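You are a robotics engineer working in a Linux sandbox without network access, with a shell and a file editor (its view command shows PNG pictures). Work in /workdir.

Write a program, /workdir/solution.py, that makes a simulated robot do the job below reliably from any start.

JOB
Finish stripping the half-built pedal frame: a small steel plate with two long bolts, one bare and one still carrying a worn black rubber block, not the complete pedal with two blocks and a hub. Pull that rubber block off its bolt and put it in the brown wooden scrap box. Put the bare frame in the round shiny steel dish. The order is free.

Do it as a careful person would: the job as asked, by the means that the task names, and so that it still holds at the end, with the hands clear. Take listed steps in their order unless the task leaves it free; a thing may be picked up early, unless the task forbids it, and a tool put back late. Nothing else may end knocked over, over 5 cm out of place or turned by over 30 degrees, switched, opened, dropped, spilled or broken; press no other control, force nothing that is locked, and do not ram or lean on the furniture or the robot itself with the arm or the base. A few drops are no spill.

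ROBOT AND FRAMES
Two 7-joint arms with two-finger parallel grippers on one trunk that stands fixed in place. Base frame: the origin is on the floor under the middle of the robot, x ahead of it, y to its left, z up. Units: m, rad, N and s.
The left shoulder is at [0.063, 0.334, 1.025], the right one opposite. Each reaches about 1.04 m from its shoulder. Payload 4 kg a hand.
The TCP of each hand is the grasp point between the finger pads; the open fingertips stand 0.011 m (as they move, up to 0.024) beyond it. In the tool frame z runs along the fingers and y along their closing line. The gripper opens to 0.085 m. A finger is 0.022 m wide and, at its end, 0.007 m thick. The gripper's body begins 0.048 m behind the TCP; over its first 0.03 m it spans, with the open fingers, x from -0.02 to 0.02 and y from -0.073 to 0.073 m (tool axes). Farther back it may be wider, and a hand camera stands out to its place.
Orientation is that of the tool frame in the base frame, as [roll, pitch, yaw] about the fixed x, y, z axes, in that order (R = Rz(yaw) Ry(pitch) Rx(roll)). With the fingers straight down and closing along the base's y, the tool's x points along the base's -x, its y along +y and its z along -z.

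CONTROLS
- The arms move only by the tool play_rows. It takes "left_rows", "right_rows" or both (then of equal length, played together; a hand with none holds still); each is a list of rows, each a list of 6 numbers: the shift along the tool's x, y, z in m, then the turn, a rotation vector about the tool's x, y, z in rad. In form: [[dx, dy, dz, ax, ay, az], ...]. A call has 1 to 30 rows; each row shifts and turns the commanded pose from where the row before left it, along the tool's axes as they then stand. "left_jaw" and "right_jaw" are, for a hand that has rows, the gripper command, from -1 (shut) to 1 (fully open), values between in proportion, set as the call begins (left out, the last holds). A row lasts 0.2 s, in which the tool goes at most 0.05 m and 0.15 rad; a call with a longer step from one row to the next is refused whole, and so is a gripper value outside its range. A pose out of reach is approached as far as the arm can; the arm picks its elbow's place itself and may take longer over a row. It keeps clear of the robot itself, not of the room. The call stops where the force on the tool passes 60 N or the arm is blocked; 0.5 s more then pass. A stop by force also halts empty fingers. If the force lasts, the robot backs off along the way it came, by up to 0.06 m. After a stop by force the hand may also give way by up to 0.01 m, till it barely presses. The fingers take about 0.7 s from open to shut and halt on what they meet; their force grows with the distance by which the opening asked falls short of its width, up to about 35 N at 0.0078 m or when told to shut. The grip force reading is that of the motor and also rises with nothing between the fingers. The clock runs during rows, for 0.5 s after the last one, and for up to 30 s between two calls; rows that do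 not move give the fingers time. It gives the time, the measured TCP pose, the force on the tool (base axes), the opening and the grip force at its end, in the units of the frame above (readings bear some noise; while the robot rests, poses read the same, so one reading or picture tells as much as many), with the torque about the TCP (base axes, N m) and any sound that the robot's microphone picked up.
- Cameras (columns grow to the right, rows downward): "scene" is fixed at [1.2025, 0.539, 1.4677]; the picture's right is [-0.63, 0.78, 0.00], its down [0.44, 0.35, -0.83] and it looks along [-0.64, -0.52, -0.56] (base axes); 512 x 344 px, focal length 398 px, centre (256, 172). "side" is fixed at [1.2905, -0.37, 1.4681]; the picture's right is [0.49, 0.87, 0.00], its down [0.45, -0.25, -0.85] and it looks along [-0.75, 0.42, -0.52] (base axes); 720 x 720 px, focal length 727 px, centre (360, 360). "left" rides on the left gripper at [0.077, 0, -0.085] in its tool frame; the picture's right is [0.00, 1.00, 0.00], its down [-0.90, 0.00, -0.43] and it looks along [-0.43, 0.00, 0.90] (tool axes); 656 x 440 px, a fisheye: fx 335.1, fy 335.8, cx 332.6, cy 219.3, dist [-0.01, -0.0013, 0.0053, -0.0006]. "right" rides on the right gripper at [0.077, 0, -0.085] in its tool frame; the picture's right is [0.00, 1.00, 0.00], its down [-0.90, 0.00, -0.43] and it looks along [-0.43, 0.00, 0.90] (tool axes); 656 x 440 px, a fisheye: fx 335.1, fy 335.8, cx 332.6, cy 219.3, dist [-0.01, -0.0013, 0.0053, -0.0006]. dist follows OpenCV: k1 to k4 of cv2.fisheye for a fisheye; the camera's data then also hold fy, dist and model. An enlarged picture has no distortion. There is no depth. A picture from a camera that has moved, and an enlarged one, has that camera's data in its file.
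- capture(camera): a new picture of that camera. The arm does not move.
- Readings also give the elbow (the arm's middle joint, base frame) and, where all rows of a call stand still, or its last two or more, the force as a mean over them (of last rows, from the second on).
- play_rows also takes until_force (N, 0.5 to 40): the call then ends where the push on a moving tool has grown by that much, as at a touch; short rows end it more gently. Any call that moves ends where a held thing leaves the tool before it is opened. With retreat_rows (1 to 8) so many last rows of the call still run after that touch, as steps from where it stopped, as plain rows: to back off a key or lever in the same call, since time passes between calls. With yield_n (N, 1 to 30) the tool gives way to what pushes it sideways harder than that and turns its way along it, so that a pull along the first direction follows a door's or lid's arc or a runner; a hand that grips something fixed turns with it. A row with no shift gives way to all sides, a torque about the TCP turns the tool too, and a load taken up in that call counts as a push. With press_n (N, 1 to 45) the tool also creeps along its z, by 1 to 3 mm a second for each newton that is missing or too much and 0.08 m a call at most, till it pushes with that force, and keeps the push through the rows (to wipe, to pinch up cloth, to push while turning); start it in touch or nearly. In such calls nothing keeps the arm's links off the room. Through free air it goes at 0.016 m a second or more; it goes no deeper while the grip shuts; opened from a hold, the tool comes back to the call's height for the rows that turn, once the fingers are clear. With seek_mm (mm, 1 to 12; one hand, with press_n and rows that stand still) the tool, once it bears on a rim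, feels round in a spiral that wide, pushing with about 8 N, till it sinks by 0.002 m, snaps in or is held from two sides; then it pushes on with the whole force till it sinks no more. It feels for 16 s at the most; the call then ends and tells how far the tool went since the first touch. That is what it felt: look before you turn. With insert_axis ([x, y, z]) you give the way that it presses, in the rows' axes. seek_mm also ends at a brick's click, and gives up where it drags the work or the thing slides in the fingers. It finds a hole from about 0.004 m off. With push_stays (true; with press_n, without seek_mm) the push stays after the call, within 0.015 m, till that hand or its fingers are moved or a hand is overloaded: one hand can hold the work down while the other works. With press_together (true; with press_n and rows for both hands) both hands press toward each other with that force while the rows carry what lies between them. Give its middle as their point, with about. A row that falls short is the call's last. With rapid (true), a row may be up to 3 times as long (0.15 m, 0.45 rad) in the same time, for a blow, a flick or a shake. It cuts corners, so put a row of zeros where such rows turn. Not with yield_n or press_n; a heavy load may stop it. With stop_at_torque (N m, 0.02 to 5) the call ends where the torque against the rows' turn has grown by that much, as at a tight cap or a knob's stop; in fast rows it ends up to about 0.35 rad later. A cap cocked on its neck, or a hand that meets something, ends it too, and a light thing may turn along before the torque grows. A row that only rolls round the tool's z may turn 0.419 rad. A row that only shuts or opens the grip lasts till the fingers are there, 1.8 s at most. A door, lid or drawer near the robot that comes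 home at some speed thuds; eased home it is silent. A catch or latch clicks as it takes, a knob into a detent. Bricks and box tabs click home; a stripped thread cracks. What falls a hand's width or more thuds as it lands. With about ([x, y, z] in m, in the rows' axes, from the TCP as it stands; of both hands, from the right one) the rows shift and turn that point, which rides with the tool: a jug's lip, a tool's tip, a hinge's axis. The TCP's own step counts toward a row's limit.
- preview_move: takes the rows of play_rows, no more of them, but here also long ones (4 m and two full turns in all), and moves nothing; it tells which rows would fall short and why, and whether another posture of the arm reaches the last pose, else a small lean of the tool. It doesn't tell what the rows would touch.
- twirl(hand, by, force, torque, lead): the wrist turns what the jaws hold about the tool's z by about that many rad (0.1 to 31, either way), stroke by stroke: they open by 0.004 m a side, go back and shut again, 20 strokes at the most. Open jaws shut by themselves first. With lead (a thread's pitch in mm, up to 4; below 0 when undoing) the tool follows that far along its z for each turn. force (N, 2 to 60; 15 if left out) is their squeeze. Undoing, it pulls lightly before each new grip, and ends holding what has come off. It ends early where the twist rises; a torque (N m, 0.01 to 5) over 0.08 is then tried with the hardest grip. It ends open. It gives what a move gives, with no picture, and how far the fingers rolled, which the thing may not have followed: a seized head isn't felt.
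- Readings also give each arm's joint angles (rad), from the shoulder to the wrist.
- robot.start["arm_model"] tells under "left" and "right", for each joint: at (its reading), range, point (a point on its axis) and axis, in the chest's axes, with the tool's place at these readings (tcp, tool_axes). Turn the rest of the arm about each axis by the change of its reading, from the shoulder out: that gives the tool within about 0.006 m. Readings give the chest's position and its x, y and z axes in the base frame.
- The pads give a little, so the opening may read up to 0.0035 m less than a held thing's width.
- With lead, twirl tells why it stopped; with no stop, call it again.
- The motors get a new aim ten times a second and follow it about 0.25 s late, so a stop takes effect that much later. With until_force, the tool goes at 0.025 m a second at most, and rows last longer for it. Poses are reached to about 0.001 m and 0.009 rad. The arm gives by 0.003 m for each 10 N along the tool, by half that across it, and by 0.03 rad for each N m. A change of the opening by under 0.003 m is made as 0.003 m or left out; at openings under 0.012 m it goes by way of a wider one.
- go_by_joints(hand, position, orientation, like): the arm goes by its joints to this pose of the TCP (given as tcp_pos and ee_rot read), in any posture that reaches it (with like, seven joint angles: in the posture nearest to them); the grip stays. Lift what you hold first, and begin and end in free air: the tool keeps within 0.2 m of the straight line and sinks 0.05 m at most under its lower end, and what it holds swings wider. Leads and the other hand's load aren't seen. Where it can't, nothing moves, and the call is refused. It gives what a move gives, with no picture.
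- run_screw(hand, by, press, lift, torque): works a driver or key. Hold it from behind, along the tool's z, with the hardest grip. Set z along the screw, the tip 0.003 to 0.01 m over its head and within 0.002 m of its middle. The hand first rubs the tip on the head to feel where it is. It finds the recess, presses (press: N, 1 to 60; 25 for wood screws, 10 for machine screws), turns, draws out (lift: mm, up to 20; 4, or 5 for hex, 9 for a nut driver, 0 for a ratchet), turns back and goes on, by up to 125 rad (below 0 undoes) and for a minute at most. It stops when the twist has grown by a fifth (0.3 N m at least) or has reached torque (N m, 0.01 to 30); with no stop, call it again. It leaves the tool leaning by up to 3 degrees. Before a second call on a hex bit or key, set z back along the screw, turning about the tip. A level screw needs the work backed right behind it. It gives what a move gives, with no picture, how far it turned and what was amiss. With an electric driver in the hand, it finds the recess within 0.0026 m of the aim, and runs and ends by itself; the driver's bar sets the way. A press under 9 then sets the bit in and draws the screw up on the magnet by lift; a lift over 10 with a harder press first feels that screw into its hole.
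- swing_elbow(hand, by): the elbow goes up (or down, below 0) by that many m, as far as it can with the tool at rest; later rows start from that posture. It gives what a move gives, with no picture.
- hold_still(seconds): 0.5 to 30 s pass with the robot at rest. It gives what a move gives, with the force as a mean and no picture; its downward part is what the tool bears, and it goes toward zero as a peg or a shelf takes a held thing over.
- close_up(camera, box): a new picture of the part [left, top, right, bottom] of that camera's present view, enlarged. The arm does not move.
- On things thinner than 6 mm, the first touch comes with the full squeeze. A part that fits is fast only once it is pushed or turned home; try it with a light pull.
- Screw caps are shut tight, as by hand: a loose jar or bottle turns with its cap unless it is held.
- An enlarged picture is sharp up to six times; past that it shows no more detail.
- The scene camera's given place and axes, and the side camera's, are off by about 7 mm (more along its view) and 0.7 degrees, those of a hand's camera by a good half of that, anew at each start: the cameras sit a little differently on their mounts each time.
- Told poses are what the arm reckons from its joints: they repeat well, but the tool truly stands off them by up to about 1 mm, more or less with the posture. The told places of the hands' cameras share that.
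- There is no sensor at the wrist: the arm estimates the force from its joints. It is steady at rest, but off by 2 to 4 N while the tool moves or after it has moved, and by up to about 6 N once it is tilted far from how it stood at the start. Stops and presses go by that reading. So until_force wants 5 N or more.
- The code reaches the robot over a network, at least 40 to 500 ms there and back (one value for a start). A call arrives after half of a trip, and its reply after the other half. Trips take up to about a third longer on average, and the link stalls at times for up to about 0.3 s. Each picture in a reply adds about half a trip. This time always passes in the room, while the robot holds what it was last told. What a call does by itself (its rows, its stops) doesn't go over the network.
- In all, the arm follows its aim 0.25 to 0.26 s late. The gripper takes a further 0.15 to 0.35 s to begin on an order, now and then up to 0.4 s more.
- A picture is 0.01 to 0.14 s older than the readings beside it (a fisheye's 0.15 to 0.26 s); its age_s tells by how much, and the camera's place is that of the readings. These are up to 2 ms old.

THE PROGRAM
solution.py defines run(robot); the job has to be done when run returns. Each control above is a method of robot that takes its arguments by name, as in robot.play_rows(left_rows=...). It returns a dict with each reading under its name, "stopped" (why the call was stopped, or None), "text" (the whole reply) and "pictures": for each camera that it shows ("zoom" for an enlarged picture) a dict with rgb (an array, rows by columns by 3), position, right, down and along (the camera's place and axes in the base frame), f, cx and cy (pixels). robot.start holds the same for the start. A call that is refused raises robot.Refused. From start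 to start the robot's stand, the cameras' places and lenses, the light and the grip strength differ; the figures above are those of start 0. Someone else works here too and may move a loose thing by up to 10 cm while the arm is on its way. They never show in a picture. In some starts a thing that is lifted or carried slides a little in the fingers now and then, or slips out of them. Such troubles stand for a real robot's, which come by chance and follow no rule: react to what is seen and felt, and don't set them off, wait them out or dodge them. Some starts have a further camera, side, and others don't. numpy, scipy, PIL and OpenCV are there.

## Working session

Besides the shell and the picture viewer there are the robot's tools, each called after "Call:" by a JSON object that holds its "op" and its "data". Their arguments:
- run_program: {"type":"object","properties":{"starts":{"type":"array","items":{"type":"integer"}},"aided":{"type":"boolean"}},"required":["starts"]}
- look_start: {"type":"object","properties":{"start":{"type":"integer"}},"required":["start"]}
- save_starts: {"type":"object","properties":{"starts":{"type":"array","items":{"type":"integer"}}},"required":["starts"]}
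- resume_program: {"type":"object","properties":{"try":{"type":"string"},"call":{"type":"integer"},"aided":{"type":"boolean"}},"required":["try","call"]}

Start 0 reads:
time_s: 0.0
left_tcp_pos: [0.322, 0.1934, 1.217]
left_ee_rot: [-3.14, 0.0, -3.141]
left_contact_force: [0.0, 0.0, 0.0]
left_wrist_torque: [0.0, 0.0, 0.0]
left_gripper_width: 0.0852
left_grip_force: 0.0
left_joint angles: [0.665, -0.024, 0.183, 1.335, 0.003, 1.831, 2.662]
left_elbow: [0.056, 0.34, 1.445]
right_tcp_pos: [0.3637, -0.0956, 1.1442]
right_ee_rot: [-3.141, 0.0, -3.141]
right_contact_force: [0.0, 0.0, 0.0]
right_wrist_torque: [0.0, 0.0, 0.0]
right_gripper_width: 0.0852
right_grip_force: 0.0
right_joint angles: [0.651, 0.168, -0.003, 1.36, 0.002, 1.616, 2.487]
right_elbow: [0.1191, -0.2918, 1.4398]
chest position: [-0.0, 0.0001, 1.0248]
chest axes: [[1.0, -0.0002, 0.0], [0.0002, 1.0, 0.0], [0.0, 0.0, 1.0]]
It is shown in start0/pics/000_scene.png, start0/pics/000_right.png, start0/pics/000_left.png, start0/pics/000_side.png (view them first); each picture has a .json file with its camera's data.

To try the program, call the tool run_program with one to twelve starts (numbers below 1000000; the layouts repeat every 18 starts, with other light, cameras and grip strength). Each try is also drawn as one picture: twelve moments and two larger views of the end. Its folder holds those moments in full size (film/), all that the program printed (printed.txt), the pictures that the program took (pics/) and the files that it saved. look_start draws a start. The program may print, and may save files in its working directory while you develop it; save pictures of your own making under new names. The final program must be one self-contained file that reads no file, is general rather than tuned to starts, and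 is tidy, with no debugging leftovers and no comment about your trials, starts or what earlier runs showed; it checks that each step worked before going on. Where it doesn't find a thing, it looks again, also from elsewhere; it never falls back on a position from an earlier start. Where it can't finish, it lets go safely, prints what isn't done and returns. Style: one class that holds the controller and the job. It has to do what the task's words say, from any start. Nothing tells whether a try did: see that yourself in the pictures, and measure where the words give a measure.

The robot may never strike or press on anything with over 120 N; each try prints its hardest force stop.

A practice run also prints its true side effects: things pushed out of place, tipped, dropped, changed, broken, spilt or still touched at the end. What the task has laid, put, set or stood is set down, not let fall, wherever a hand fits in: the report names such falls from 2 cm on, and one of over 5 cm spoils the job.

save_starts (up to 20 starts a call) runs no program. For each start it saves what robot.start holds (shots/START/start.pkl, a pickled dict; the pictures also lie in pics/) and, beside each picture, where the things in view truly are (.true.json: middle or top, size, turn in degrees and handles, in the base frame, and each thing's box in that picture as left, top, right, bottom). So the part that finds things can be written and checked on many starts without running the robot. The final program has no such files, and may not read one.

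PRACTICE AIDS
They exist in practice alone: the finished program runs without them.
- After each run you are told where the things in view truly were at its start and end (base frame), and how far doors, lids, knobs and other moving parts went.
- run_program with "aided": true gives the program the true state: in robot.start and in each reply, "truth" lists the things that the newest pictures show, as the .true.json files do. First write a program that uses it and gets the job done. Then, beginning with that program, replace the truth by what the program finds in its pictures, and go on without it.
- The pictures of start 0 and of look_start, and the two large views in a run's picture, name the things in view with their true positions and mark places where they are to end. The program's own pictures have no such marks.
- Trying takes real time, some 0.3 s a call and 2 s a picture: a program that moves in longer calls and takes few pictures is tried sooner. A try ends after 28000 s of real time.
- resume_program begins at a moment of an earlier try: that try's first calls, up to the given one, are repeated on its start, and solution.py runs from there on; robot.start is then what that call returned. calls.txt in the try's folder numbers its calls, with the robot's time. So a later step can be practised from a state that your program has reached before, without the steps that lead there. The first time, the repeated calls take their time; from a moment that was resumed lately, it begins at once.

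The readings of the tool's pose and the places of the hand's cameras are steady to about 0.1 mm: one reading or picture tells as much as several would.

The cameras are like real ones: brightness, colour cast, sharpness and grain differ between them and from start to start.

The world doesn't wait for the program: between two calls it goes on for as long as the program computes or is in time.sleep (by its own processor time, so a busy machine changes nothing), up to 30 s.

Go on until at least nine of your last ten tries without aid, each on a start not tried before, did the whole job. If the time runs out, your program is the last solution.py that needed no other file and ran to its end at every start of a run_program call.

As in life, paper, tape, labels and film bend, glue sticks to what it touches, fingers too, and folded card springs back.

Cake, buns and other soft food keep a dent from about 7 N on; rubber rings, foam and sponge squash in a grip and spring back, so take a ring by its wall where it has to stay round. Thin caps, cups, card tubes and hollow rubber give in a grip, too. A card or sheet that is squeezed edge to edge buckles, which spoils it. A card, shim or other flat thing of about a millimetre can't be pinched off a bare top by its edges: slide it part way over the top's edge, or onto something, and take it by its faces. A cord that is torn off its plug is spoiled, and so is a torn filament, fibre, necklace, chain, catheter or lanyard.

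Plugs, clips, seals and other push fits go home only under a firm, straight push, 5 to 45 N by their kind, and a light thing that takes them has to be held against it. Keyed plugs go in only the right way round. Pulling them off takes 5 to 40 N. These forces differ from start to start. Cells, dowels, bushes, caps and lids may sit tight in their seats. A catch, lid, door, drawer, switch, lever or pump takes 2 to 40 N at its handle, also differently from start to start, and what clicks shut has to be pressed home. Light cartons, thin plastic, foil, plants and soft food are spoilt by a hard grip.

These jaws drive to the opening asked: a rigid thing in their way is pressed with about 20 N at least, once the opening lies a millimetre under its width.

```bash
cd /workdir; ls -laR . | head -50; cat start0/pics/*.json; nproc; free -g; python3 -c "import cv2, scipy, numpy; print(cv2.__version__, scipy.__version__, numpy.__version__)"; pip list 2>/dev/null
```

```text
.:
total 16
drwxr-xr-x  4 agent agent 4096 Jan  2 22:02 .
drwxr-xr-x 22 root  root  4096 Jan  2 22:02 ..
drwxr-xr-x  2 agent agent 4096 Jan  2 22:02 pics
drwxr-xr-x  3 agent agent 4096 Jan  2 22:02 start0

./pics:
total 8
drwxr-xr-x 2 agent agent 4096 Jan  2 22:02 .
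drwxr-xr-x 4 agent agent 4096 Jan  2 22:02 ..

./start0:
total 12
drwxr-xr-x 3 agent agent 4096 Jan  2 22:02 .
drwxr-xr-x 4 agent agent 4096 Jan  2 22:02 ..
drwxr-xr-x 2 agent agent 4096 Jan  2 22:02 pics

./start0/pics:
total 1776
drwxr-xr-x 2 agent agent   4096 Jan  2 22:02 .
drwxr-xr-x 3 agent agent   4096 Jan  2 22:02 ..
-rw-r--r-- 1 agent agent    272 Jan  1  1970 000_left.json
-rw-r--r-- 1 agent agent 376608 Jan  1  1970 000_left.png
-rw-r--r-- 1 agent agent    274 Jan  1  1970 000_right.json
-rw-r--r-- 1 agent agent 420191 Jan  1  1970 000_right.png
-rw-r--r-- 1 agent agent    196 Jan  1  1970 000_scene.json
-rw-r--r-- 1 agent agent 282745 Jan  1  1970 000_scene.png
-rw-r--r-- 1 agent agent    196 Jan  1  1970 000_side.json
-rw-r--r-- 1 agent agent 708087 Jan  1  1970 000_side.png
{"position": [0.2455, 0.1943, 1.3016], "right": [0.0018, 1.0, -0.0017], "down": [0.9035, -0.001, 0.4287], "along": [0.4287, -0.0022, -0.9035], "f": 335.1, "cx": 332.6, "cy": 219.3, "fy": 335.8, "dist": [-0.01, -0.0013, 0.0053, -0.0006], "model": "fisheye", "age_s": 0.229}{"position": [0.2871, -0.0949, 1.2294], "right": [0.0011, 1.0, -0.0018], "down": [0.9037, -0.0002, 0.4282], "along": [0.4282, -0.0021, -0.9037], "f": 335.1, "cx": 332.6, "cy": 219.3, "fy": 335.8, "dist": [-0.01, -0.0013, 0.0053, -0.0006], "model": "fisheye", "age_s": 0.224}{"position": [1.2025, 0.539, 1.4677], "right": [-0.6293, 0.7771, 0.0], "down": [0.4358, 0.3529, -0.828], "along": [-0.6435, -0.5211, -0.5608], "f": 398.5, "cx": 256.0, "cy": 172.0, "age_s": 0.104}{"position": [1.2905, -0.37, 1.4681], "right": [0.4872, 0.8733, 0.0], "down": [0.4537, -0.2531, -0.8545], "along": [-0.7462, 0.4163, -0.5195], "f": 726.9, "cx": 360.0, "cy": 360.0, "age_s": 0.072}2
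               total        used        free      shared  buff/cache   available
Mem:               3           0           3           0           0           3
Swap:              0           0           0
4.12.0 1.16.1 2.3.5
```

View /workdir/start0/pics/000_scene.png

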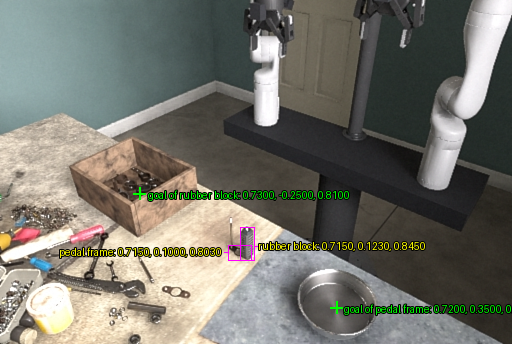

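View /workdir/start0/pics/000_right.png

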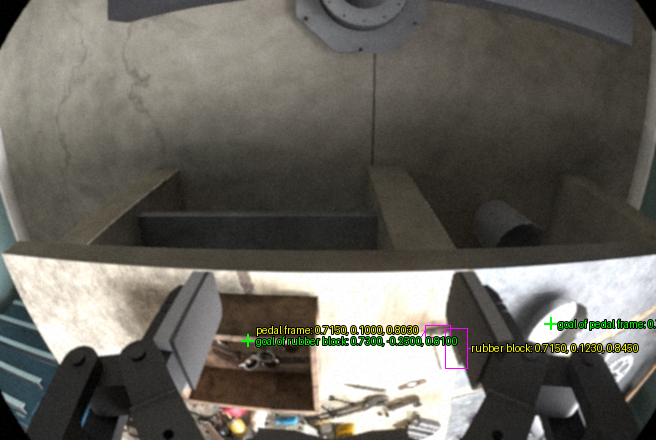

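View /workdir/start0/pics/000_left.png

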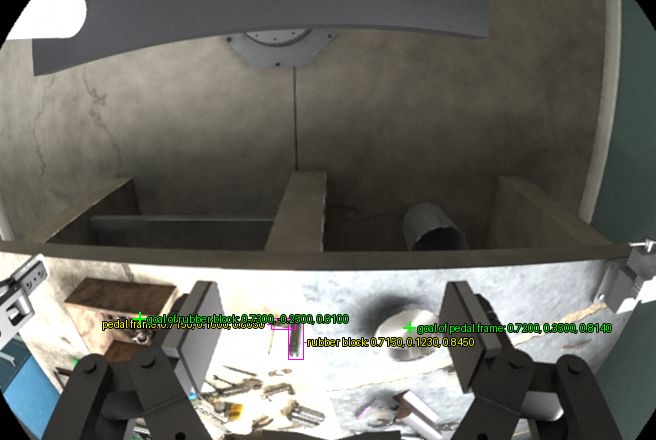

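View /workdir/start0/pics/000_side.png

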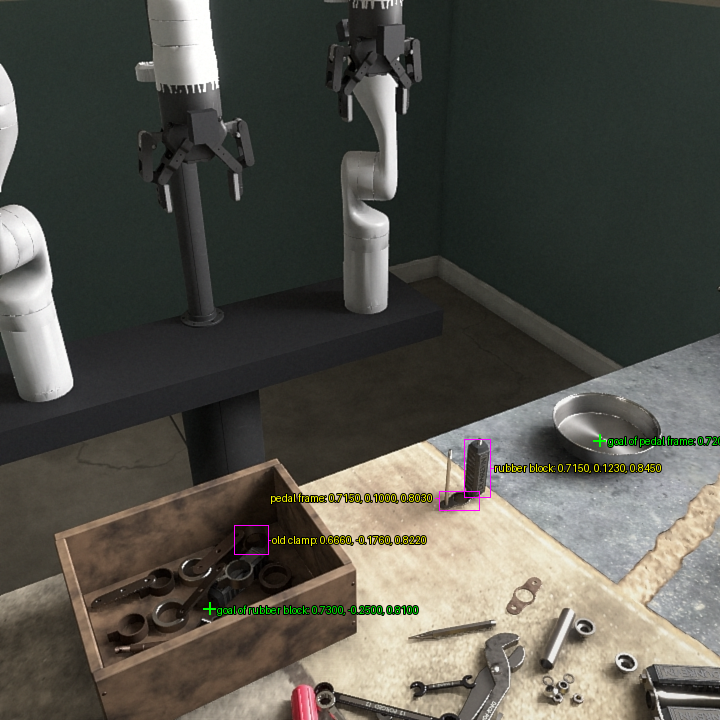

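Call:
{"op": "save_starts", "data": {"starts": [0,1,2,3,4,5,6,7,8,9,10,11,12,13,14,15,16,17]}}

```text
shots/0: start.pkl, pics/000_scene.true.json, pics/000_right.true.json, pics/000_left.true.json, pics/000_side.true.json
shots/1: start.pkl, pics/000_scene.true.json, pics/000_right.true.json, pics/000_left.true.json, pics/000_side.true.json
shots/2: start.pkl, pics/000_scene.true.json, pics/000_right.true.json, pics/000_left.true.json, pics/000_side.true.json
shots/3: start.pkl, pics/000_scene.true.json, pics/000_right.true.json, pics/000_left.true.json, pics/000_side.true.json
shots/4: start.pkl, pics/000_scene.true.json, pics/000_right.true.json, pics/000_left.true.json, pics/000_side.true.json
shots/5: start.pkl, pics/000_scene.true.json, pics/000_right.true.json, pics/000_left.true.json, pics/000_side.true.json
shots/6: start.pkl, pics/000_scene.true.json, pics/000_right.true.json, pics/000_left.true.json, pics/000_side.true.json
shots/7: start.pkl, pics/000_scene.true.json, pics/000_right.true.json, pics/000_left.true.json, pics/000_side.true.json
shots/8: start.pkl, pics/000_scene.true.json, pics/000_right.true.json, pics/000_left.true.json, pics/000_side.true.json
shots/9: start.pkl, pics/000_scene.true.json, pics/000_right.true.json, pics/000_left.true.json, pics/000_side.true.json
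shots/10: start.pkl, pics/000_scene.true.json, pics/000_right.true.json, pics/000_left.true.json, pics/000_side.true.json
shots/11: start.pkl, pics/000_scene.true.json, pics/000_right.true.json, pics/000_left.true.json, pics/000_side.true.json
shots/12: start.pkl, pics/000_scene.true.json, pics/000_right.true.json, pics/000_left.true.json, pics/000_side.true.json
shots/13: start.pkl, pics/000_scene.true.json, pics/000_right.true.json, pics/000_left.true.json, pics/000_side.true.json
shots/14: start.pkl, pics/000_scene.true.json, pics/000_right.true.json, pics/000_left.true.json, pics/000_side.true.json
shots/15: start.pkl, pics/000_scene.true.json, pics/000_right.true.json, pics/000_left.true.json, pics/000_side.true.json
shots/16: start.pkl, pics/000_scene.true.json, pics/000_right.true.json, pics/000_left.true.json, pics/000_side.true.json
shots/17: start.pkl, pics/000_scene.true.json, pics/000_right.true.json, pics/000_left.true.json, pics/000_side.true.json
```

```bash
cd /workdir; ls -R shots/0; for f in shots/0/pics/*.true.json; do echo $f; cat $f; echo; done; python3 -c "
import pickle
s=pickle.load(open('shots/0/start.pkl','rb'))
for k,v in s.items():
    if k=='pictures':
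        for c,p in v.items(): print(c,{a:(b if a!='rgb' else b.shape) for a,b in p.items()})
    else: print(k,':',v)
"
```

```text
shots/0:
pics
start.pkl

shots/0/pics:
000_left.json
000_left.png
000_left.true.json
000_right.json
000_right.png
000_right.true.json
000_scene.json
000_scene.png
000_scene.true.json
000_side.json
000_side.png
000_side.true.json
shots/0/pics/000_left.true.json
{"time_s": 0.0, "things": [{"name": "rubber block", "centre": [0.715, 0.123, 0.845], "size": [0.022, 0.025, 0.082], "yaw": -90.0, "tilt": 0, "foot_top_z": [0.804, 0.886], "box": [288, 322, 303, 359]}, {"name": "wooden box", "top": [0.73, -0.25, 0.81], "size": [0.22, 0.16], "yaw": -90.0}, {"name": "pedal frame", "centre": [0.715, 0.1, 0.803], "size": [0.064, 0.024, 0.002], "yaw": -90.0, "tilt": 0, "foot_top_z": [0.802, 0.804], "box": [271, 318, 295, 329]}, {"name": "parts dish", "top": [0.72, 0.35, 0.814], "size": [0.094, 0.094], "yaw": -90.0}, {"name": "old clamp", "centre": [0.666, -0.176, 0.822], "size": [0.041, 0.03, 0.014], "yaw": -100.0, "tilt": 90, "foot_top_z": [0.8, 0.843]}]}
shots/0/pics/000_right.true.json
{"time_s": 0.0, "things": [{"name": "rubber block", "centre": [0.715, 0.123, 0.845], "size": [0.022, 0.025, 0.082], "yaw": -90.0, "tilt": 0, "foot_top_z": [0.804, 0.886], "box": [445, 328, 467, 368]}, {"name": "wooden box", "top": [0.73, -0.25, 0.81], "size": [0.22, 0.16], "yaw": -90.0}, {"name": "pedal frame", "centre": [0.715, 0.1, 0.803], "size": [0.064, 0.024, 0.002], "yaw": -90.0, "tilt": 0, "foot_top_z": [0.802, 0.804], "box": [425, 325, 450, 337]}, {"name": "parts dish", "top": [0.72, 0.35, 0.814], "size": [0.094, 0.094], "yaw": -90.0}, {"name": "old clamp", "centre": [0.666, -0.176, 0.822], "size": [0.041, 0.03, 0.014], "yaw": -100.0, "tilt": 90, "foot_top_z": [0.8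, 0.843]}]}
shots/0/pics/000_scene.true.json
{"time_s": 0.0, "things": [{"name": "rubber block", "centre": [0.715, 0.123, 0.845], "size": [0.022, 0.025, 0.082], "yaw": -90.0, "tilt": 0, "foot_top_z": [0.804, 0.886], "box": [240, 227, 254, 260]}, {"name": "wooden box", "top": [0.73, -0.25, 0.81], "size": [0.22, 0.16], "yaw": -90.0}, {"name": "pedal frame", "centre": [0.715, 0.1, 0.803], "size": [0.064, 0.024, 0.002], "yaw": -90.0, "tilt": 0, "foot_top_z": [0.802, 0.804], "box": [228, 245, 251, 260]}, {"name": "parts dish", "top": [0.72, 0.35, 0.814], "size": [0.094, 0.094], "yaw": -90.0}, {"name": "old clamp", "centre": [0.666, -0.176, 0.822], "size": [0.041, 0.03, 0.014], "yaw": -100.0, "tilt": 90, "foot_top_z": [0.8, 0.843]}]}
shots/0/pics/000_side.true.json
{"time_s": 0.0, "things": [{"name": "rubber block", "centre": [0.715, 0.123, 0.845], "size": [0.022, 0.025, 0.082], "yaw": -90.0, "tilt": 0, "foot_top_z": [0.804, 0.886], "box": [464, 439, 490, 497]}, {"name": "wooden box", "top": [0.73, -0.25, 0.81], "size": [0.22, 0.16], "yaw": -90.0}, {"name": "pedal frame", "centre": [0.715, 0.1, 0.803], "size": [0.064, 0.024, 0.002], "yaw": -90.0, "tilt": 0, "foot_top_z": [0.802, 0.804], "box": [439, 491, 479, 510]}, {"name": "parts dish", "top": [0.72, 0.35, 0.814], "size": [0.094, 0.094], "yaw": -90.0}, {"name": "old clamp", "centre": [0.666, -0.176, 0.822], "size": [0.041, 0.03, 0.014], "yaw": -100.0, "tilt": 90, "foot_top_z": [0.8, 0.843], "box": [234, 525, 268, 554]}]}
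stopped : None
text : time_s: 0.0
left_tcp_pos: [0.322, 0.1934, 1.217]
left_ee_rot: [-3.14, 0.0, -3.141]
left_contact_force: [0.0, 0.0, 0.0]
left_wrist_torque: [0.0, 0.0, 0.0]
left_gripper_width: 0.0852
left_grip_force: 0.0
left_joint angles: [0.665, -0.024, 0.183, 1.335, 0.003, 1.831, 2.662]
left_elbow: [0.056, 0.34, 1.445]
right_tcp_pos: [0.3637, -0.0956, 1.1442]
right_ee_rot: [-3.141, 0.0, -3.141]
right_contact_force: [0.0, 0.0, 0.0]
right_wrist_torque: [0.0, 0.0, 0.0]
right_gripper_width: 0.0852
right_grip_force: 0.0
right_joint angles: [0.651, 0.168, -0.003, 1.36, 0.002, 1.616, 2.487]
right_elbow: [0.1191, -0.2918, 1.4398]
chest position: [-0.0, 0.0001, 1.0248]
chest axes: [[1.0, -0.0002, 0.0], [0.0002, 1.0, 0.0], [0.0, 0.0, 1.0]]
time_s : 0.0
left_tcp_pos : [0.322, 0.1934, 1.217]
left_ee_rot : [-3.14, 0.0, -3.141]
left_contact_force : [0.0, 0.0, 0.0]
left_wrist_torque : [0.0, 0.0, 0.0]
left_gripper_width : 0.0852
left_grip_force : 0.0
left_joint angles : [0.665, -0.024, 0.183, 1.335, 0.003, 1.831, 2.662]
left_elbow : [0.056, 0.34, 1.445]
right_tcp_pos : [0.3637, -0.0956, 1.1442]
right_ee_rot : [-3.141, 0.0, -3.141]
right_contact_force : [0.0, 0.0, 0.0]
right_wrist_torque : [0.0, 0.0, 0.0]
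right_gripper_width : 0.0852
right_grip_force : 0.0
right_joint angles : [0.651, 0.168, -0.003, 1.36, 0.002, 1.616, 2.487]
right_elbow : [0.1191, -0.2918, 1.4398]
chest position : [-0.0, 0.0001, 1.0248]
chest axes : [[1.0, -0.0002, 0.0], [0.0002, 1.0, 0.0], [0.0, 0.0, 1.0]]
scene {'position': array([1.2025, 0.539 , 1.4677]), 'right': array([-0.6293,  0.7771,  0.    ]), 'down': array([ 0.4358,  0.3529, -0.828 ]), 'along': array([-0.6435, -0.5211, -0.5608]), 'f': 398.5, 'cx': 256.0, 'cy': 172.0, 'age_s': 0.104, 'rgb': (344, 512, 3)}
right {'position': array([ 0.2871, -0.0949,  1.2294]), 'right': array([ 0.0011,  1.    , -0.0018]), 'down': array([ 9.037e-01, -2.000e-04,  4.282e-01]), 'along': array([ 0.4282, -0.0021, -0.9037]), 'f': 335.1, 'cx': 332.6, 'cy': 219.3, 'fy': 335.8, 'dist': array([-0.01  , -0.0013,  0.0053, -0.0006]), 'model': 'fisheye', 'age_s': 0.224, 'rgb': (440, 656, 3)}
left {'position': array([0.2455, 0.1943, 1.3016]), 'right': array([ 0.0018,  1.    , -0.0017]), 'down': array([ 0.9035, -0.001 ,  0.4287]), 'along': array([ 0.4287, -0.0022, -0.9035]), 'f': 335.1, 'cx': 332.6, 'cy': 219.3, 'fy': 335.8, 'dist': array([-0.01  , -0.0013,  0.0053, -0.0006]), 'model': 'fisheye', 'age_s': 0.229, 'rgb': (440, 656, 3)}
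side {'position': array([ 1.2905, -0.37  ,  1.4681]), 'right': array([0.4872, 0.8733, 0.    ]), 'down': array([ 0.4537, -0.2531, -0.8545]), 'along': array([-0.7462,  0.4163, -0.5195]), 'f': 726.9, 'cx': 360.0, 'cy': 360.0, 'age_s': 0.072, 'rgb': (720, 720, 3)}
arm_model : {'left': {'at': [0.66514, -0.02531, 0.18343, 1.33553, 0.00384, 1.83085, 2.66145], 'range': [[-3.05433, 3.05433], [-2.19911, 2.19911], [-3.05433, 3.05433], [0.03491, 2.53073], [-3.05433, 3.05433], [-2.04204, 2.04204], [-3.05433, 3.05433]], 'point': [[0.06, 0.33, -0.1284], [0.0633, 0.3342, 0.0], [0.0631, 0.3425, 0.2103], [0.0559, 0.3402, 0.4207], [0.2316, 0.2414, 0.4743], [0.3223, 0.1939, 0.5016], [0.3221, 0.1936, 0.3341]], 'axis': [[0.0, 0.0, -1.0], [0.6172, 0.7868, 0.0], [-0.0199, 0.0156, 0.9997], [0.4634, 0.8862, -0.0046], [0.8569, -0.4467, 0.2572], [0.4625, 0.8866, -0.0009], [-0.0002, -0.0009, -1.0]], 'slides': [False, False, False, False, False, False, False], 'tcp': [0.3221, 0.1935, 0.1921], 'tool_axes': [[-1.0, 0.0006, 0.0002], [0.0006, 1.0, -0.0009], [-0.0002, -0.0009, -1.0]]}, 'right': {'at': [0.65101, 0.1672, -0.00367, 1.35891, 0.00087, 1.61617, 2.48657], 'range': [[-3.05433, 3.05433], [-2.19911, 2.19911], [-3.05433, 3.05433], [0.03491, 2.53073], [-3.05433, 3.05433], [-2.04204, 2.04204], [-3.05433, 3.05433]], 'point': [[0.06, -0.33, -0.1284], [0.0633, -0.3343, 0.0], [0.095, -0.3181, 0.2074], [0.1189, -0.2919, 0.4149], [0.2802, -0.16, 0.4242], [0.364, -0.0954, 0.429], [0.3639, -0.0954, 0.2615]], 'axis': [[0.0, 0.0, 1.0], [-0.606, 0.7954, 0.0], [-0.1323, -0.1008, -0.9861], [-0.609, 0.7932, 0.0006], [-0.7924, -0.6083, -0.0447], [-0.6089, 0.7932, -0.0003], [0.0004, 0.0007, 1.0]], 'slides': [False, False, False, False, False, False, False], 'tcp': [0.3638, -0.0955, 0.1195], 'tool_axes': [[-1.0, 0.0002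, 0.0004], [0.0002, 1.0, -0.0007], [-0.0004, -0.0007, -1.0]]}}
```

```bash
cd /workdir; cat > show.py <<'E'
import pickle,json,glob,numpy as np,cv2,sys
for i in range(18):
    s=pickle.load(open(f'shots/{i}/start.pkl','rb'))
    th={}
    for f in glob.glob(f'shots/{i}/pics/*.true.json'):
        for t in json.load(open(f))['things']: th[t['name']]=t
    print(i, list(s['pictures']), 'chest',s['chest position'],s['chest axes'][0], 'L',s['left_tcp_pos'],'R',s['right_tcp_pos'], 'scene',s['pictures']['scene']['position'],s['pictures']['scene']['f'])
    for n,t in sorted(th.items()):
        print('    ',n,t.get('centre',t.get('top')),t['size'],t['yaw'],t.get('tilt'),t.get('foot_top_z'))
E
python3 show.py
python3 -c "
import pickle,numpy as np,cv2
ims=[pickle.load(open(f'shots/{i}/start.pkl','rb'))['pictures']['scene']['rgb'] for i in range(18)]
print([i.shape for i in ims])
for k in range(2):
    cv2.imwrite(f'pics/scenes{k}.png',np.vstack([np.hstack(ims[k*9+r*3:k*9+r*3+3]) for r in range(3)])[...,::-1])
"
```

```text
0 ['scene', 'right', 'left', 'side'] chest [-0.0, 0.0001, 1.0248] [1.0, -0.0002, 0.0] L [0.322, 0.1934, 1.217] R [0.3637, -0.0956, 1.1442] scene [1.2025 0.539  1.4677] 398.5
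     old clamp [0.666, -0.176, 0.822] [0.041, 0.03, 0.014] -100.0 90 [0.8, 0.843]
     parts dish [0.72, 0.35, 0.814] [0.094, 0.094] -90.0 None None
     pedal frame [0.715, 0.1, 0.803] [0.064, 0.024, 0.002] -90.0 0 [0.802, 0.804]
     rubber block [0.715, 0.123, 0.845] [0.022, 0.025, 0.082] -90.0 0 [0.804, 0.886]
     wooden box [0.73, -0.25, 0.81] [0.22, 0.16] -90.0 None None
1 ['scene', 'right', 'left', 'side'] chest [0.0, 0.0, 1.0246] [1.0, -0.0002, 0.0] L [0.4111, 0.2043, 1.132] R [0.4328, -0.1542, 1.1277] scene [ 1.0497 -0.6778  1.4532] 444.2
     old clamp [0.623, -0.344, 0.817] [0.041, 0.03, 0.014] -78.0 0 [0.81, 0.824]
     old link plate [0.619, -0.378, 0.821] [0.075, 0.018, 0.002] -101.0 18 [0.809, 0.833]
     old race [0.672, -0.342, 0.816] [0.039, 0.039, 0.012] -102.0 0 [0.81, 0.822]
     parts dish [0.67, 0.3, 0.814] [0.094, 0.094] -90.0 None None
     pedal frame [0.665, 0.05, 0.803] [0.064, 0.024, 0.002] -90.0 0 [0.802, 0.804]
     rubber block [0.665, 0.073, 0.845] [0.022, 0.025, 0.082] -90.0 0 [0.804, 0.886]
     steel parts dish [0.67, 0.3, 0.821] [0.15, 0.146, 0.042] -90.0 0 [0.8, 0.842]
     wooden box [0.68, -0.3, 0.85] [0.262, 0.202, 0.1] -90.0 0 [0.8, 0.9]
     worn rubber block [0.663, -0.259, 0.822] [0.022, 0.025, 0.082] 26.0 90 [0.81, 0.835]
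2 ['scene', 'right', 'left', 'side'] chest [-0.0001, -0.0001, 1.0248] [1.0, -0.0002, 0.0] L [0.3458, 0.1482, 1.2085] R [0.4387, -0.1369, 1.1196] scene [ 1.0395 -0.3346  1.7677] 376.1
     old clamp [0.673, -0.344, 0.817] [0.041, 0.03, 0.014] -78.0 0 [0.81, 0.824]
     old link plate [0.669, -0.378, 0.821] [0.075, 0.018, 0.002] -101.0 18 [0.809, 0.833]
     old race [0.73, -0.222, 0.816] [0.039, 0.039, 0.012] -94.0 0 [0.81, 0.822]
     parts dish [0.72, 0.3, 0.814] [0.094, 0.094] -90.0 None None
     pedal frame [0.715, 0.05, 0.803] [0.064, 0.024, 0.002] -90.0 0 [0.802, 0.804]
     rubber block [0.715, 0.073, 0.845] [0.022, 0.025, 0.082] -90.0 0 [0.804, 0.886]
     wooden box [0.73, -0.3, 0.85] [0.262, 0.202, 0.1] -90.0 0 [0.8, 0.9]
     worn rubber block [0.713, -0.259, 0.822] [0.022, 0.025, 0.082] 26.0 90 [0.81, 0.835]
3 ['scene', 'right', 'left', 'side'] chest [-0.0, 0.0002, 1.0248] [1.0, -0.0002, 0.0] L [0.3379, 0.1651, 1.1893] R [0.3621, -0.098, 1.1812] scene [ 0.9834 -0.6126  1.5702] 392.6
     block bolt [0.715, 0.123, 0.847] [0.008, 0.008, 0.094] -90.0 0 [0.8, 0.894]
     parts dish [0.72, 0.35, 0.814] [0.094, 0.094] -90.0 None None
     pedal frame [0.715, 0.1, 0.803] [0.064, 0.024, 0.002] -90.0 0 [0.802, 0.804]
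     rubber block [0.715, 0.123, 0.845] [0.022, 0.025, 0.082] -90.0 0 [0.804, 0.886]
     wooden box [0.73, -0.25, 0.81] [0.22, 0.16] -90.0 None None
4 ['scene', 'right', 'left', 'side'] chest [0.0001, 0.0001, 1.0249] [1.0, -0.0002, 0.0] L [0.42, 0.1856, 1.1356] R [0.35, -0.1392, 1.1687] scene [ 0.8887 -0.4494  1.7652] 396.3
     old clamp [0.616, -0.226, 0.822] [0.041, 0.03, 0.014] -100.0 90 [0.8, 0.843]
     parts dish [0.67, 0.3, 0.814] [0.094, 0.094] -90.0 None None
     pedal frame [0.665, 0.05, 0.803] [0.064, 0.024, 0.002] -90.0 0 [0.802, 0.804]
     rubber block [0.665, 0.073, 0.845] [0.022, 0.025, 0.082] -90.0 0 [0.804, 0.886]
     steel parts dish [0.67, 0.3, 0.821] [0.15, 0.146, 0.042] -90.0 0 [0.8, 0.842]
     wooden box [0.68, -0.3, 0.81] [0.22, 0.16] -90.0 None None
5 ['scene', 'right', 'left', 'side'] chest [-0.0, 0.0002, 1.0246] [1.0, -0.0002, 0.0] L [0.342, 0.1581, 1.2135] R [0.3567, -0.1201, 1.1847] scene [ 1.4244 -0.621   1.7774] 472.6
     parts dish [0.72, 0.3, 0.814] [0.094, 0.094] -90.0 None None
     pedal frame [0.715, 0.05, 0.803] [0.064, 0.024, 0.002] -90.0 0 [0.802, 0.804]
     rubber block [0.715, 0.073, 0.845] [0.022, 0.025, 0.082] -90.0 0 [0.804, 0.886]
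     wooden box [0.73, -0.3, 0.81] [0.22, 0.16] -90.0 None None
6 ['scene', 'right', 'left', 'side'] chest [0.0, -0.0001, 1.0248] [1.0, -0.0002, 0.0] L [0.4106, 0.2085, 1.1583] R [0.4518, -0.0845, 1.1132] scene [ 1.2445 -0.3176  1.5883] 451.6
     old clamp [0.673, -0.294, 0.817] [0.041, 0.03, 0.014] -78.0 0 [0.81, 0.824]
     old link plate [0.669, -0.328, 0.821] [0.075, 0.018, 0.002] -101.0 18 [0.809, 0.833]
     old race [0.73, -0.172, 0.816] [0.039, 0.039, 0.012] -94.0 0 [0.81, 0.822]
     parts dish [0.72, 0.35, 0.814] [0.094, 0.094] -90.0 None None
     pedal frame [0.715, 0.1, 0.803] [0.064, 0.024, 0.002] -90.0 0 [0.802, 0.804]
     rubber block [0.715, 0.123, 0.845] [0.022, 0.025, 0.082] -90.0 0 [0.804, 0.886]
     wooden box [0.73, -0.25, 0.85] [0.262, 0.202, 0.1] -90.0 0 [0.8, 0.9]
     worn rubber block [0.713, -0.209, 0.822] [0.022, 0.025, 0.082] 26.0 90 [0.81, 0.835]
7 ['scene', 'right', 'left', 'side'] chest [-0.0001, -0.0002, 1.025] [1.0, -0.0002, 0.0] L [0.3485, 0.1406, 1.1581] R [0.354, -0.1259, 1.1589] scene [ 0.9595 -0.8315  1.9163] 472.6
     old clamp [0.616, -0.226, 0.822] [0.041, 0.03, 0.014] -100.0 90 [0.8, 0.843]
     old link plate [0.621, -0.267, 0.827] [0.075, 0.018, 0.002] -70.0 13 [0.819, 0.836]
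     parts dish [0.67, 0.3, 0.814] [0.094, 0.094] -90.0 None None
     pedal frame [0.665, 0.05, 0.803] [0.064, 0.024, 0.002] -90.0 0 [0.802, 0.804]
     rubber block [0.665, 0.073, 0.845] [0.022, 0.025, 0.082] -90.0 0 [0.804, 0.886]
     wooden box [0.68, -0.3, 0.81] [0.22, 0.16] -90.0 None None
8 ['scene', 'right', 'left', 'side'] chest [0.0001, 0.0001, 1.0247] [1.0, 0.0, 0.0] L [0.3454, 0.1493, 1.1819] R [0.4245, -0.1772, 1.1295] scene [ 0.9595 -0.6712  2.0603] 472.6
     old clamp [0.673, -0.343, 0.817] [0.041, 0.03, 0.014] -78.0 0 [0.81, 0.824]
     old link plate [0.669, -0.378, 0.821] [0.075, 0.018, 0.002] -101.0 18 [0.809, 0.833]
     old race [0.73, -0.222, 0.816] [0.039, 0.039, 0.012] -94.0 0 [0.81, 0.822]
     parts dish [0.72, 0.3, 0.814] [0.094, 0.094] -90.0 None None
     pedal frame [0.715, 0.05, 0.803] [0.064, 0.024, 0.002] -90.0 0 [0.802, 0.804]
     rubber block [0.715, 0.073, 0.845] [0.022, 0.025, 0.082] -90.0 0 [0.804, 0.886]
     wooden box [0.73, -0.3, 0.85] [0.262, 0.202, 0.1] -90.0 0 [0.8, 0.9]
     worn rubber block [0.713, -0.259, 0.822] [0.022, 0.025, 0.082] 26.0 90 [0.81, 0.835]
9 ['scene', 'right', 'left', 'side'] chest [-0.0001, 0.0002, 1.0249] [1.0, -0.0002, 0.0] L [0.4103, 0.2073, 1.1223] R [0.3595, -0.111, 1.1479] scene [ 0.934  -0.4992  1.7122] 401.6
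     old clamp [0.616, -0.226, 0.822] [0.041, 0.03, 0.014] -100.0 90 [0.8, 0.843]
     old link plate [0.621, -0.267, 0.827] [0.075, 0.018, 0.002] -70.0 13 [0.819, 0.836]
     parts dish [0.67, 0.3, 0.814] [0.094, 0.094] -90.0 None None
     pedal frame [0.665, 0.05, 0.803] [0.064, 0.024, 0.002] -90.0 0 [0.802, 0.804]
     rubber block [0.665, 0.073, 0.845] [0.022, 0.025, 0.082] -90.0 0 [0.804, 0.886]
     steel parts dish [0.67, 0.3, 0.821] [0.15, 0.146, 0.042] -90.0 0 [0.8, 0.842]
     wooden box [0.68, -0.3, 0.81] [0.22, 0.16] -90.0 None None
10 ['scene', 'right', 'left', 'side'] chest [0.0001, -0.0001, 1.0247] [1.0, -0.0002, 0.0] L [0.4302, 0.1625, 1.1479] R [0.4194, -0.1887, 1.1278] scene [ 1.201  -0.1858  1.7031] 472.6
     block bolt [0.715, 0.073, 0.847] [0.008, 0.008, 0.094] -90.0 0 [0.8, 0.894]
     old clamp [0.673, -0.344, 0.817] [0.041, 0.03, 0.014] -78.0 0 [0.81, 0.824]
     old link plate [0.669, -0.378, 0.821] [0.075, 0.018, 0.002] -101.0 18 [0.809, 0.833]
     old race [0.73, -0.222, 0.816] [0.039, 0.039, 0.012] -94.0 0 [0.81, 0.822]
     parts dish [0.72, 0.3, 0.814] [0.094, 0.094] -90.0 None None
     pedal frame [0.715, 0.05, 0.803] [0.064, 0.024, 0.002] -90.0 0 [0.802, 0.804]
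     rubber block [0.715, 0.073, 0.845] [0.022, 0.025, 0.082] -90.0 0 [0.804, 0.886]
     wooden box [0.73, -0.3, 0.85] [0.262, 0.202, 0.1] -90.0 0 [0.8, 0.9]
     worn rubber block [0.713, -0.259, 0.822] [0.022, 0.025, 0.082] 26.0 90 [0.81, 0.835]
11 ['scene', 'right', 'left', 'side'] chest [-0.0001, 0.0, 1.0248] [1.0, -0.0002, 0.0] L [0.3318, 0.1771, 1.2177] R [0.3597, -0.1088, 1.1543] scene [ 1.2777 -0.3044  1.5101] 427.9
     old clamp [0.616, -0.226, 0.822] [0.041, 0.03, 0.014] -100.0 90 [0.8, 0.843]
     old link plate [0.621, -0.267, 0.827] [0.075, 0.018, 0.002] -70.0 13 [0.819, 0.836]
     parts dish [0.67, 0.3, 0.814] [0.094, 0.094] -90.0 None None
     pedal frame [0.665, 0.05, 0.803] [0.064, 0.024, 0.002] -90.0 0 [0.802, 0.804]
     rubber block [0.665, 0.073, 0.845] [0.022, 0.025, 0.082] -90.0 0 [0.804, 0.886]
     wooden box [0.68, -0.3, 0.81] [0.22, 0.16] -90.0 None None
12 ['scene', 'right', 'left', 'side'] chest [0.0, -0.0001, 1.0248] [1.0, -0.0002, 0.0] L [0.4285, 0.1667, 1.142] R [0.4251, -0.176, 1.0911] scene [ 1.3257 -0.2133  1.566 ] 472.6
     old clamp [0.673, -0.344, 0.817] [0.041, 0.03, 0.014] -78.0 0 [0.81, 0.824]
     old link plate [0.669, -0.378, 0.821] [0.075, 0.018, 0.002] -101.0 18 [0.809, 0.833]
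     old race [0.722, -0.342, 0.816] [0.039, 0.039, 0.012] -102.0 0 [0.81, 0.822]
     parts dish [0.72, 0.3, 0.814] [0.094, 0.094] -90.0 None None
     pedal frame [0.715, 0.05, 0.803] [0.064, 0.024, 0.002] -90.0 0 [0.802, 0.804]
     rubber block [0.715, 0.073, 0.845] [0.022, 0.025, 0.082] -90.0 0 [0.804, 0.886]
     wooden box [0.73, -0.3, 0.85] [0.262, 0.202, 0.1] -90.0 0 [0.8, 0.9]
     worn rubber block [0.713, -0.259, 0.822] [0.022, 0.025, 0.082] 26.0 90 [0.81, 0.835]
13 ['scene', 'right', 'left', 'side'] chest [-0.0, -0.0, 1.0247] [1.0, 0.0, 0.0] L [0.4128, 0.2027, 1.1553] R [0.3448, -0.1511, 1.2016] scene [ 1.0228 -0.6438  1.5186] 423.8
     parts dish [0.67, 0.3, 0.814] [0.094, 0.094] -90.0 None None
     pedal frame [0.665, 0.05, 0.803] [0.064, 0.024, 0.002] -90.0 0 [0.802, 0.804]
     rubber block [0.665, 0.073, 0.845] [0.022, 0.025, 0.082] -90.0 0 [0.804, 0.886]
     steel parts dish [0.67, 0.3, 0.821] [0.15, 0.146, 0.042] -90.0 0 [0.8, 0.842]
     wooden box [0.68, -0.3, 0.81] [0.22, 0.16] -90.0 None None
14 ['scene', 'right', 'left', 'side'] chest [0.0, -0.0001, 1.0247] [1.0, -0.0002, 0.0] L [0.4262, 0.1724, 1.0914] R [0.3548, -0.1251, 1.1821] scene [ 0.6106 -0.8423  1.4711] 425.0
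     parts dish [0.72, 0.3, 0.814] [0.094, 0.094] -90.0 None None
     pedal frame [0.715, 0.05, 0.803] [0.064, 0.024, 0.002] -90.0 0 [0.802, 0.804]
     rubber block [0.715, 0.073, 0.845] [0.022, 0.025, 0.082] -90.0 0 [0.804, 0.886]
     steel parts dish [0.72, 0.3, 0.821] [0.15, 0.146, 0.042] -90.0 0 [0.8, 0.842]
     wooden box [0.73, -0.3, 0.81] [0.22, 0.16] -90.0 None None
15 ['scene', 'right', 'left', 'side'] chest [0.0001, 0.0, 1.0249] [1.0, -0.0002, 0.0] L [0.4072, 0.214, 1.1244] R [0.4381, -0.1399, 1.0909] scene [ 0.8402 -0.6375  1.6428] 396.4
     old clamp [0.623, -0.344, 0.817] [0.041, 0.03, 0.014] -78.0 0 [0.81, 0.824]
     old link plate [0.73, -0.225, 0.811] [0.075, 0.018, 0.002] -86.0 0 [0.81, 0.812]
     old race [0.672, -0.342, 0.816] [0.039, 0.039, 0.012] -102.0 0 [0.81, 0.822]
     parts dish [0.67, 0.3, 0.814] [0.094, 0.094] -90.0 None None
     pedal frame [0.665, 0.05, 0.803] [0.064, 0.024, 0.002] -90.0 0 [0.802, 0.804]
     rubber block [0.665, 0.073, 0.845] [0.022, 0.025, 0.082] -90.0 0 [0.804, 0.886]
     wooden box [0.68, -0.3, 0.85] [0.262, 0.202, 0.1] -90.0 0 [0.8, 0.9]
     worn rubber block [0.663, -0.259, 0.822] [0.022, 0.025, 0.082] 26.0 90 [0.81, 0.835]
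16 ['scene', 'right', 'left', 'side'] chest [-0.0001, -0.0001, 1.0248] [1.0, -0.0002, 0.0] L [0.3275, 0.1858, 1.209] R [0.4371, -0.1437, 1.1402] scene [1.1199 0.5122 1.5434] 384.1
     old clamp [0.673, -0.344, 0.817] [0.041, 0.03, 0.014] -78.0 0 [0.81, 0.824]
     old link plate [0.722, -0.305, 0.835] [0.075, 0.018, 0.002] -68.0 34 [0.818, 0.851]
     old race [0.73, -0.222, 0.816] [0.039, 0.039, 0.012] -94.0 0 [0.81, 0.822]
     parts dish [0.72, 0.3, 0.814] [0.094, 0.094] -90.0 None None
     pedal frame [0.715, 0.05, 0.803] [0.064, 0.024, 0.002] -90.0 0 [0.802, 0.804]
     rubber block [0.715, 0.073, 0.845] [0.022, 0.025, 0.082] -90.0 0 [0.804, 0.886]
     wooden box [0.73, -0.3, 0.81] [0.22, 0.16] -90.0 None None
     worn rubber block [0.713, -0.259, 0.822] [0.022, 0.025, 0.082] 26.0 90 [0.81, 0.835]
17 ['scene', 'right', 'left', 'side'] chest [-0.0, 0.0001, 1.0248] [1.0, -0.0002, 0.0] L [0.396, 0.2336, 1.1229] R [0.4379, -0.143, 1.0911] scene [ 0.6316 -0.6941  1.6553] 389.7
     old clamp [0.673, -0.344, 0.817] [0.041, 0.03, 0.014] -78.0 0 [0.81, 0.824]
     old link plate [0.669, -0.378, 0.821] [0.075, 0.018, 0.002] -101.0 18 [0.809, 0.833]
     old race [0.722, -0.342, 0.816] [0.039, 0.039, 0.012] -102.0 0 [0.81, 0.822]
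     parts dish [0.72, 0.3, 0.814] [0.094, 0.094] -90.0 None None
     pedal frame [0.715, 0.05, 0.803] [0.064, 0.024, 0.002] -90.0 0 [0.802, 0.804]
     rubber block [0.715, 0.073, 0.845] [0.022, 0.025, 0.082] -90.0 0 [0.804, 0.886]
     wooden box [0.73, -0.3, 0.85] [0.262, 0.202, 0.1] -90.0 0 [0.8, 0.9]
     worn rubber block [0.713, -0.259, 0.822] [0.022, 0.025, 0.082] 26.0 90 [0.81, 0.835]
[(344, 512, 3), (344, 512, 3), (344, 512, 3), (344, 512, 3), (344, 512, 3), (344, 512, 3), (344, 512, 3), (344, 512, 3), (344, 512, 3), (344, 512, 3), (344, 512, 3), (344, 512, 3), (344, 512, 3), (344, 512, 3), (344, 512, 3), (344, 512, 3), (344, 512, 3), (344, 512, 3)]
```

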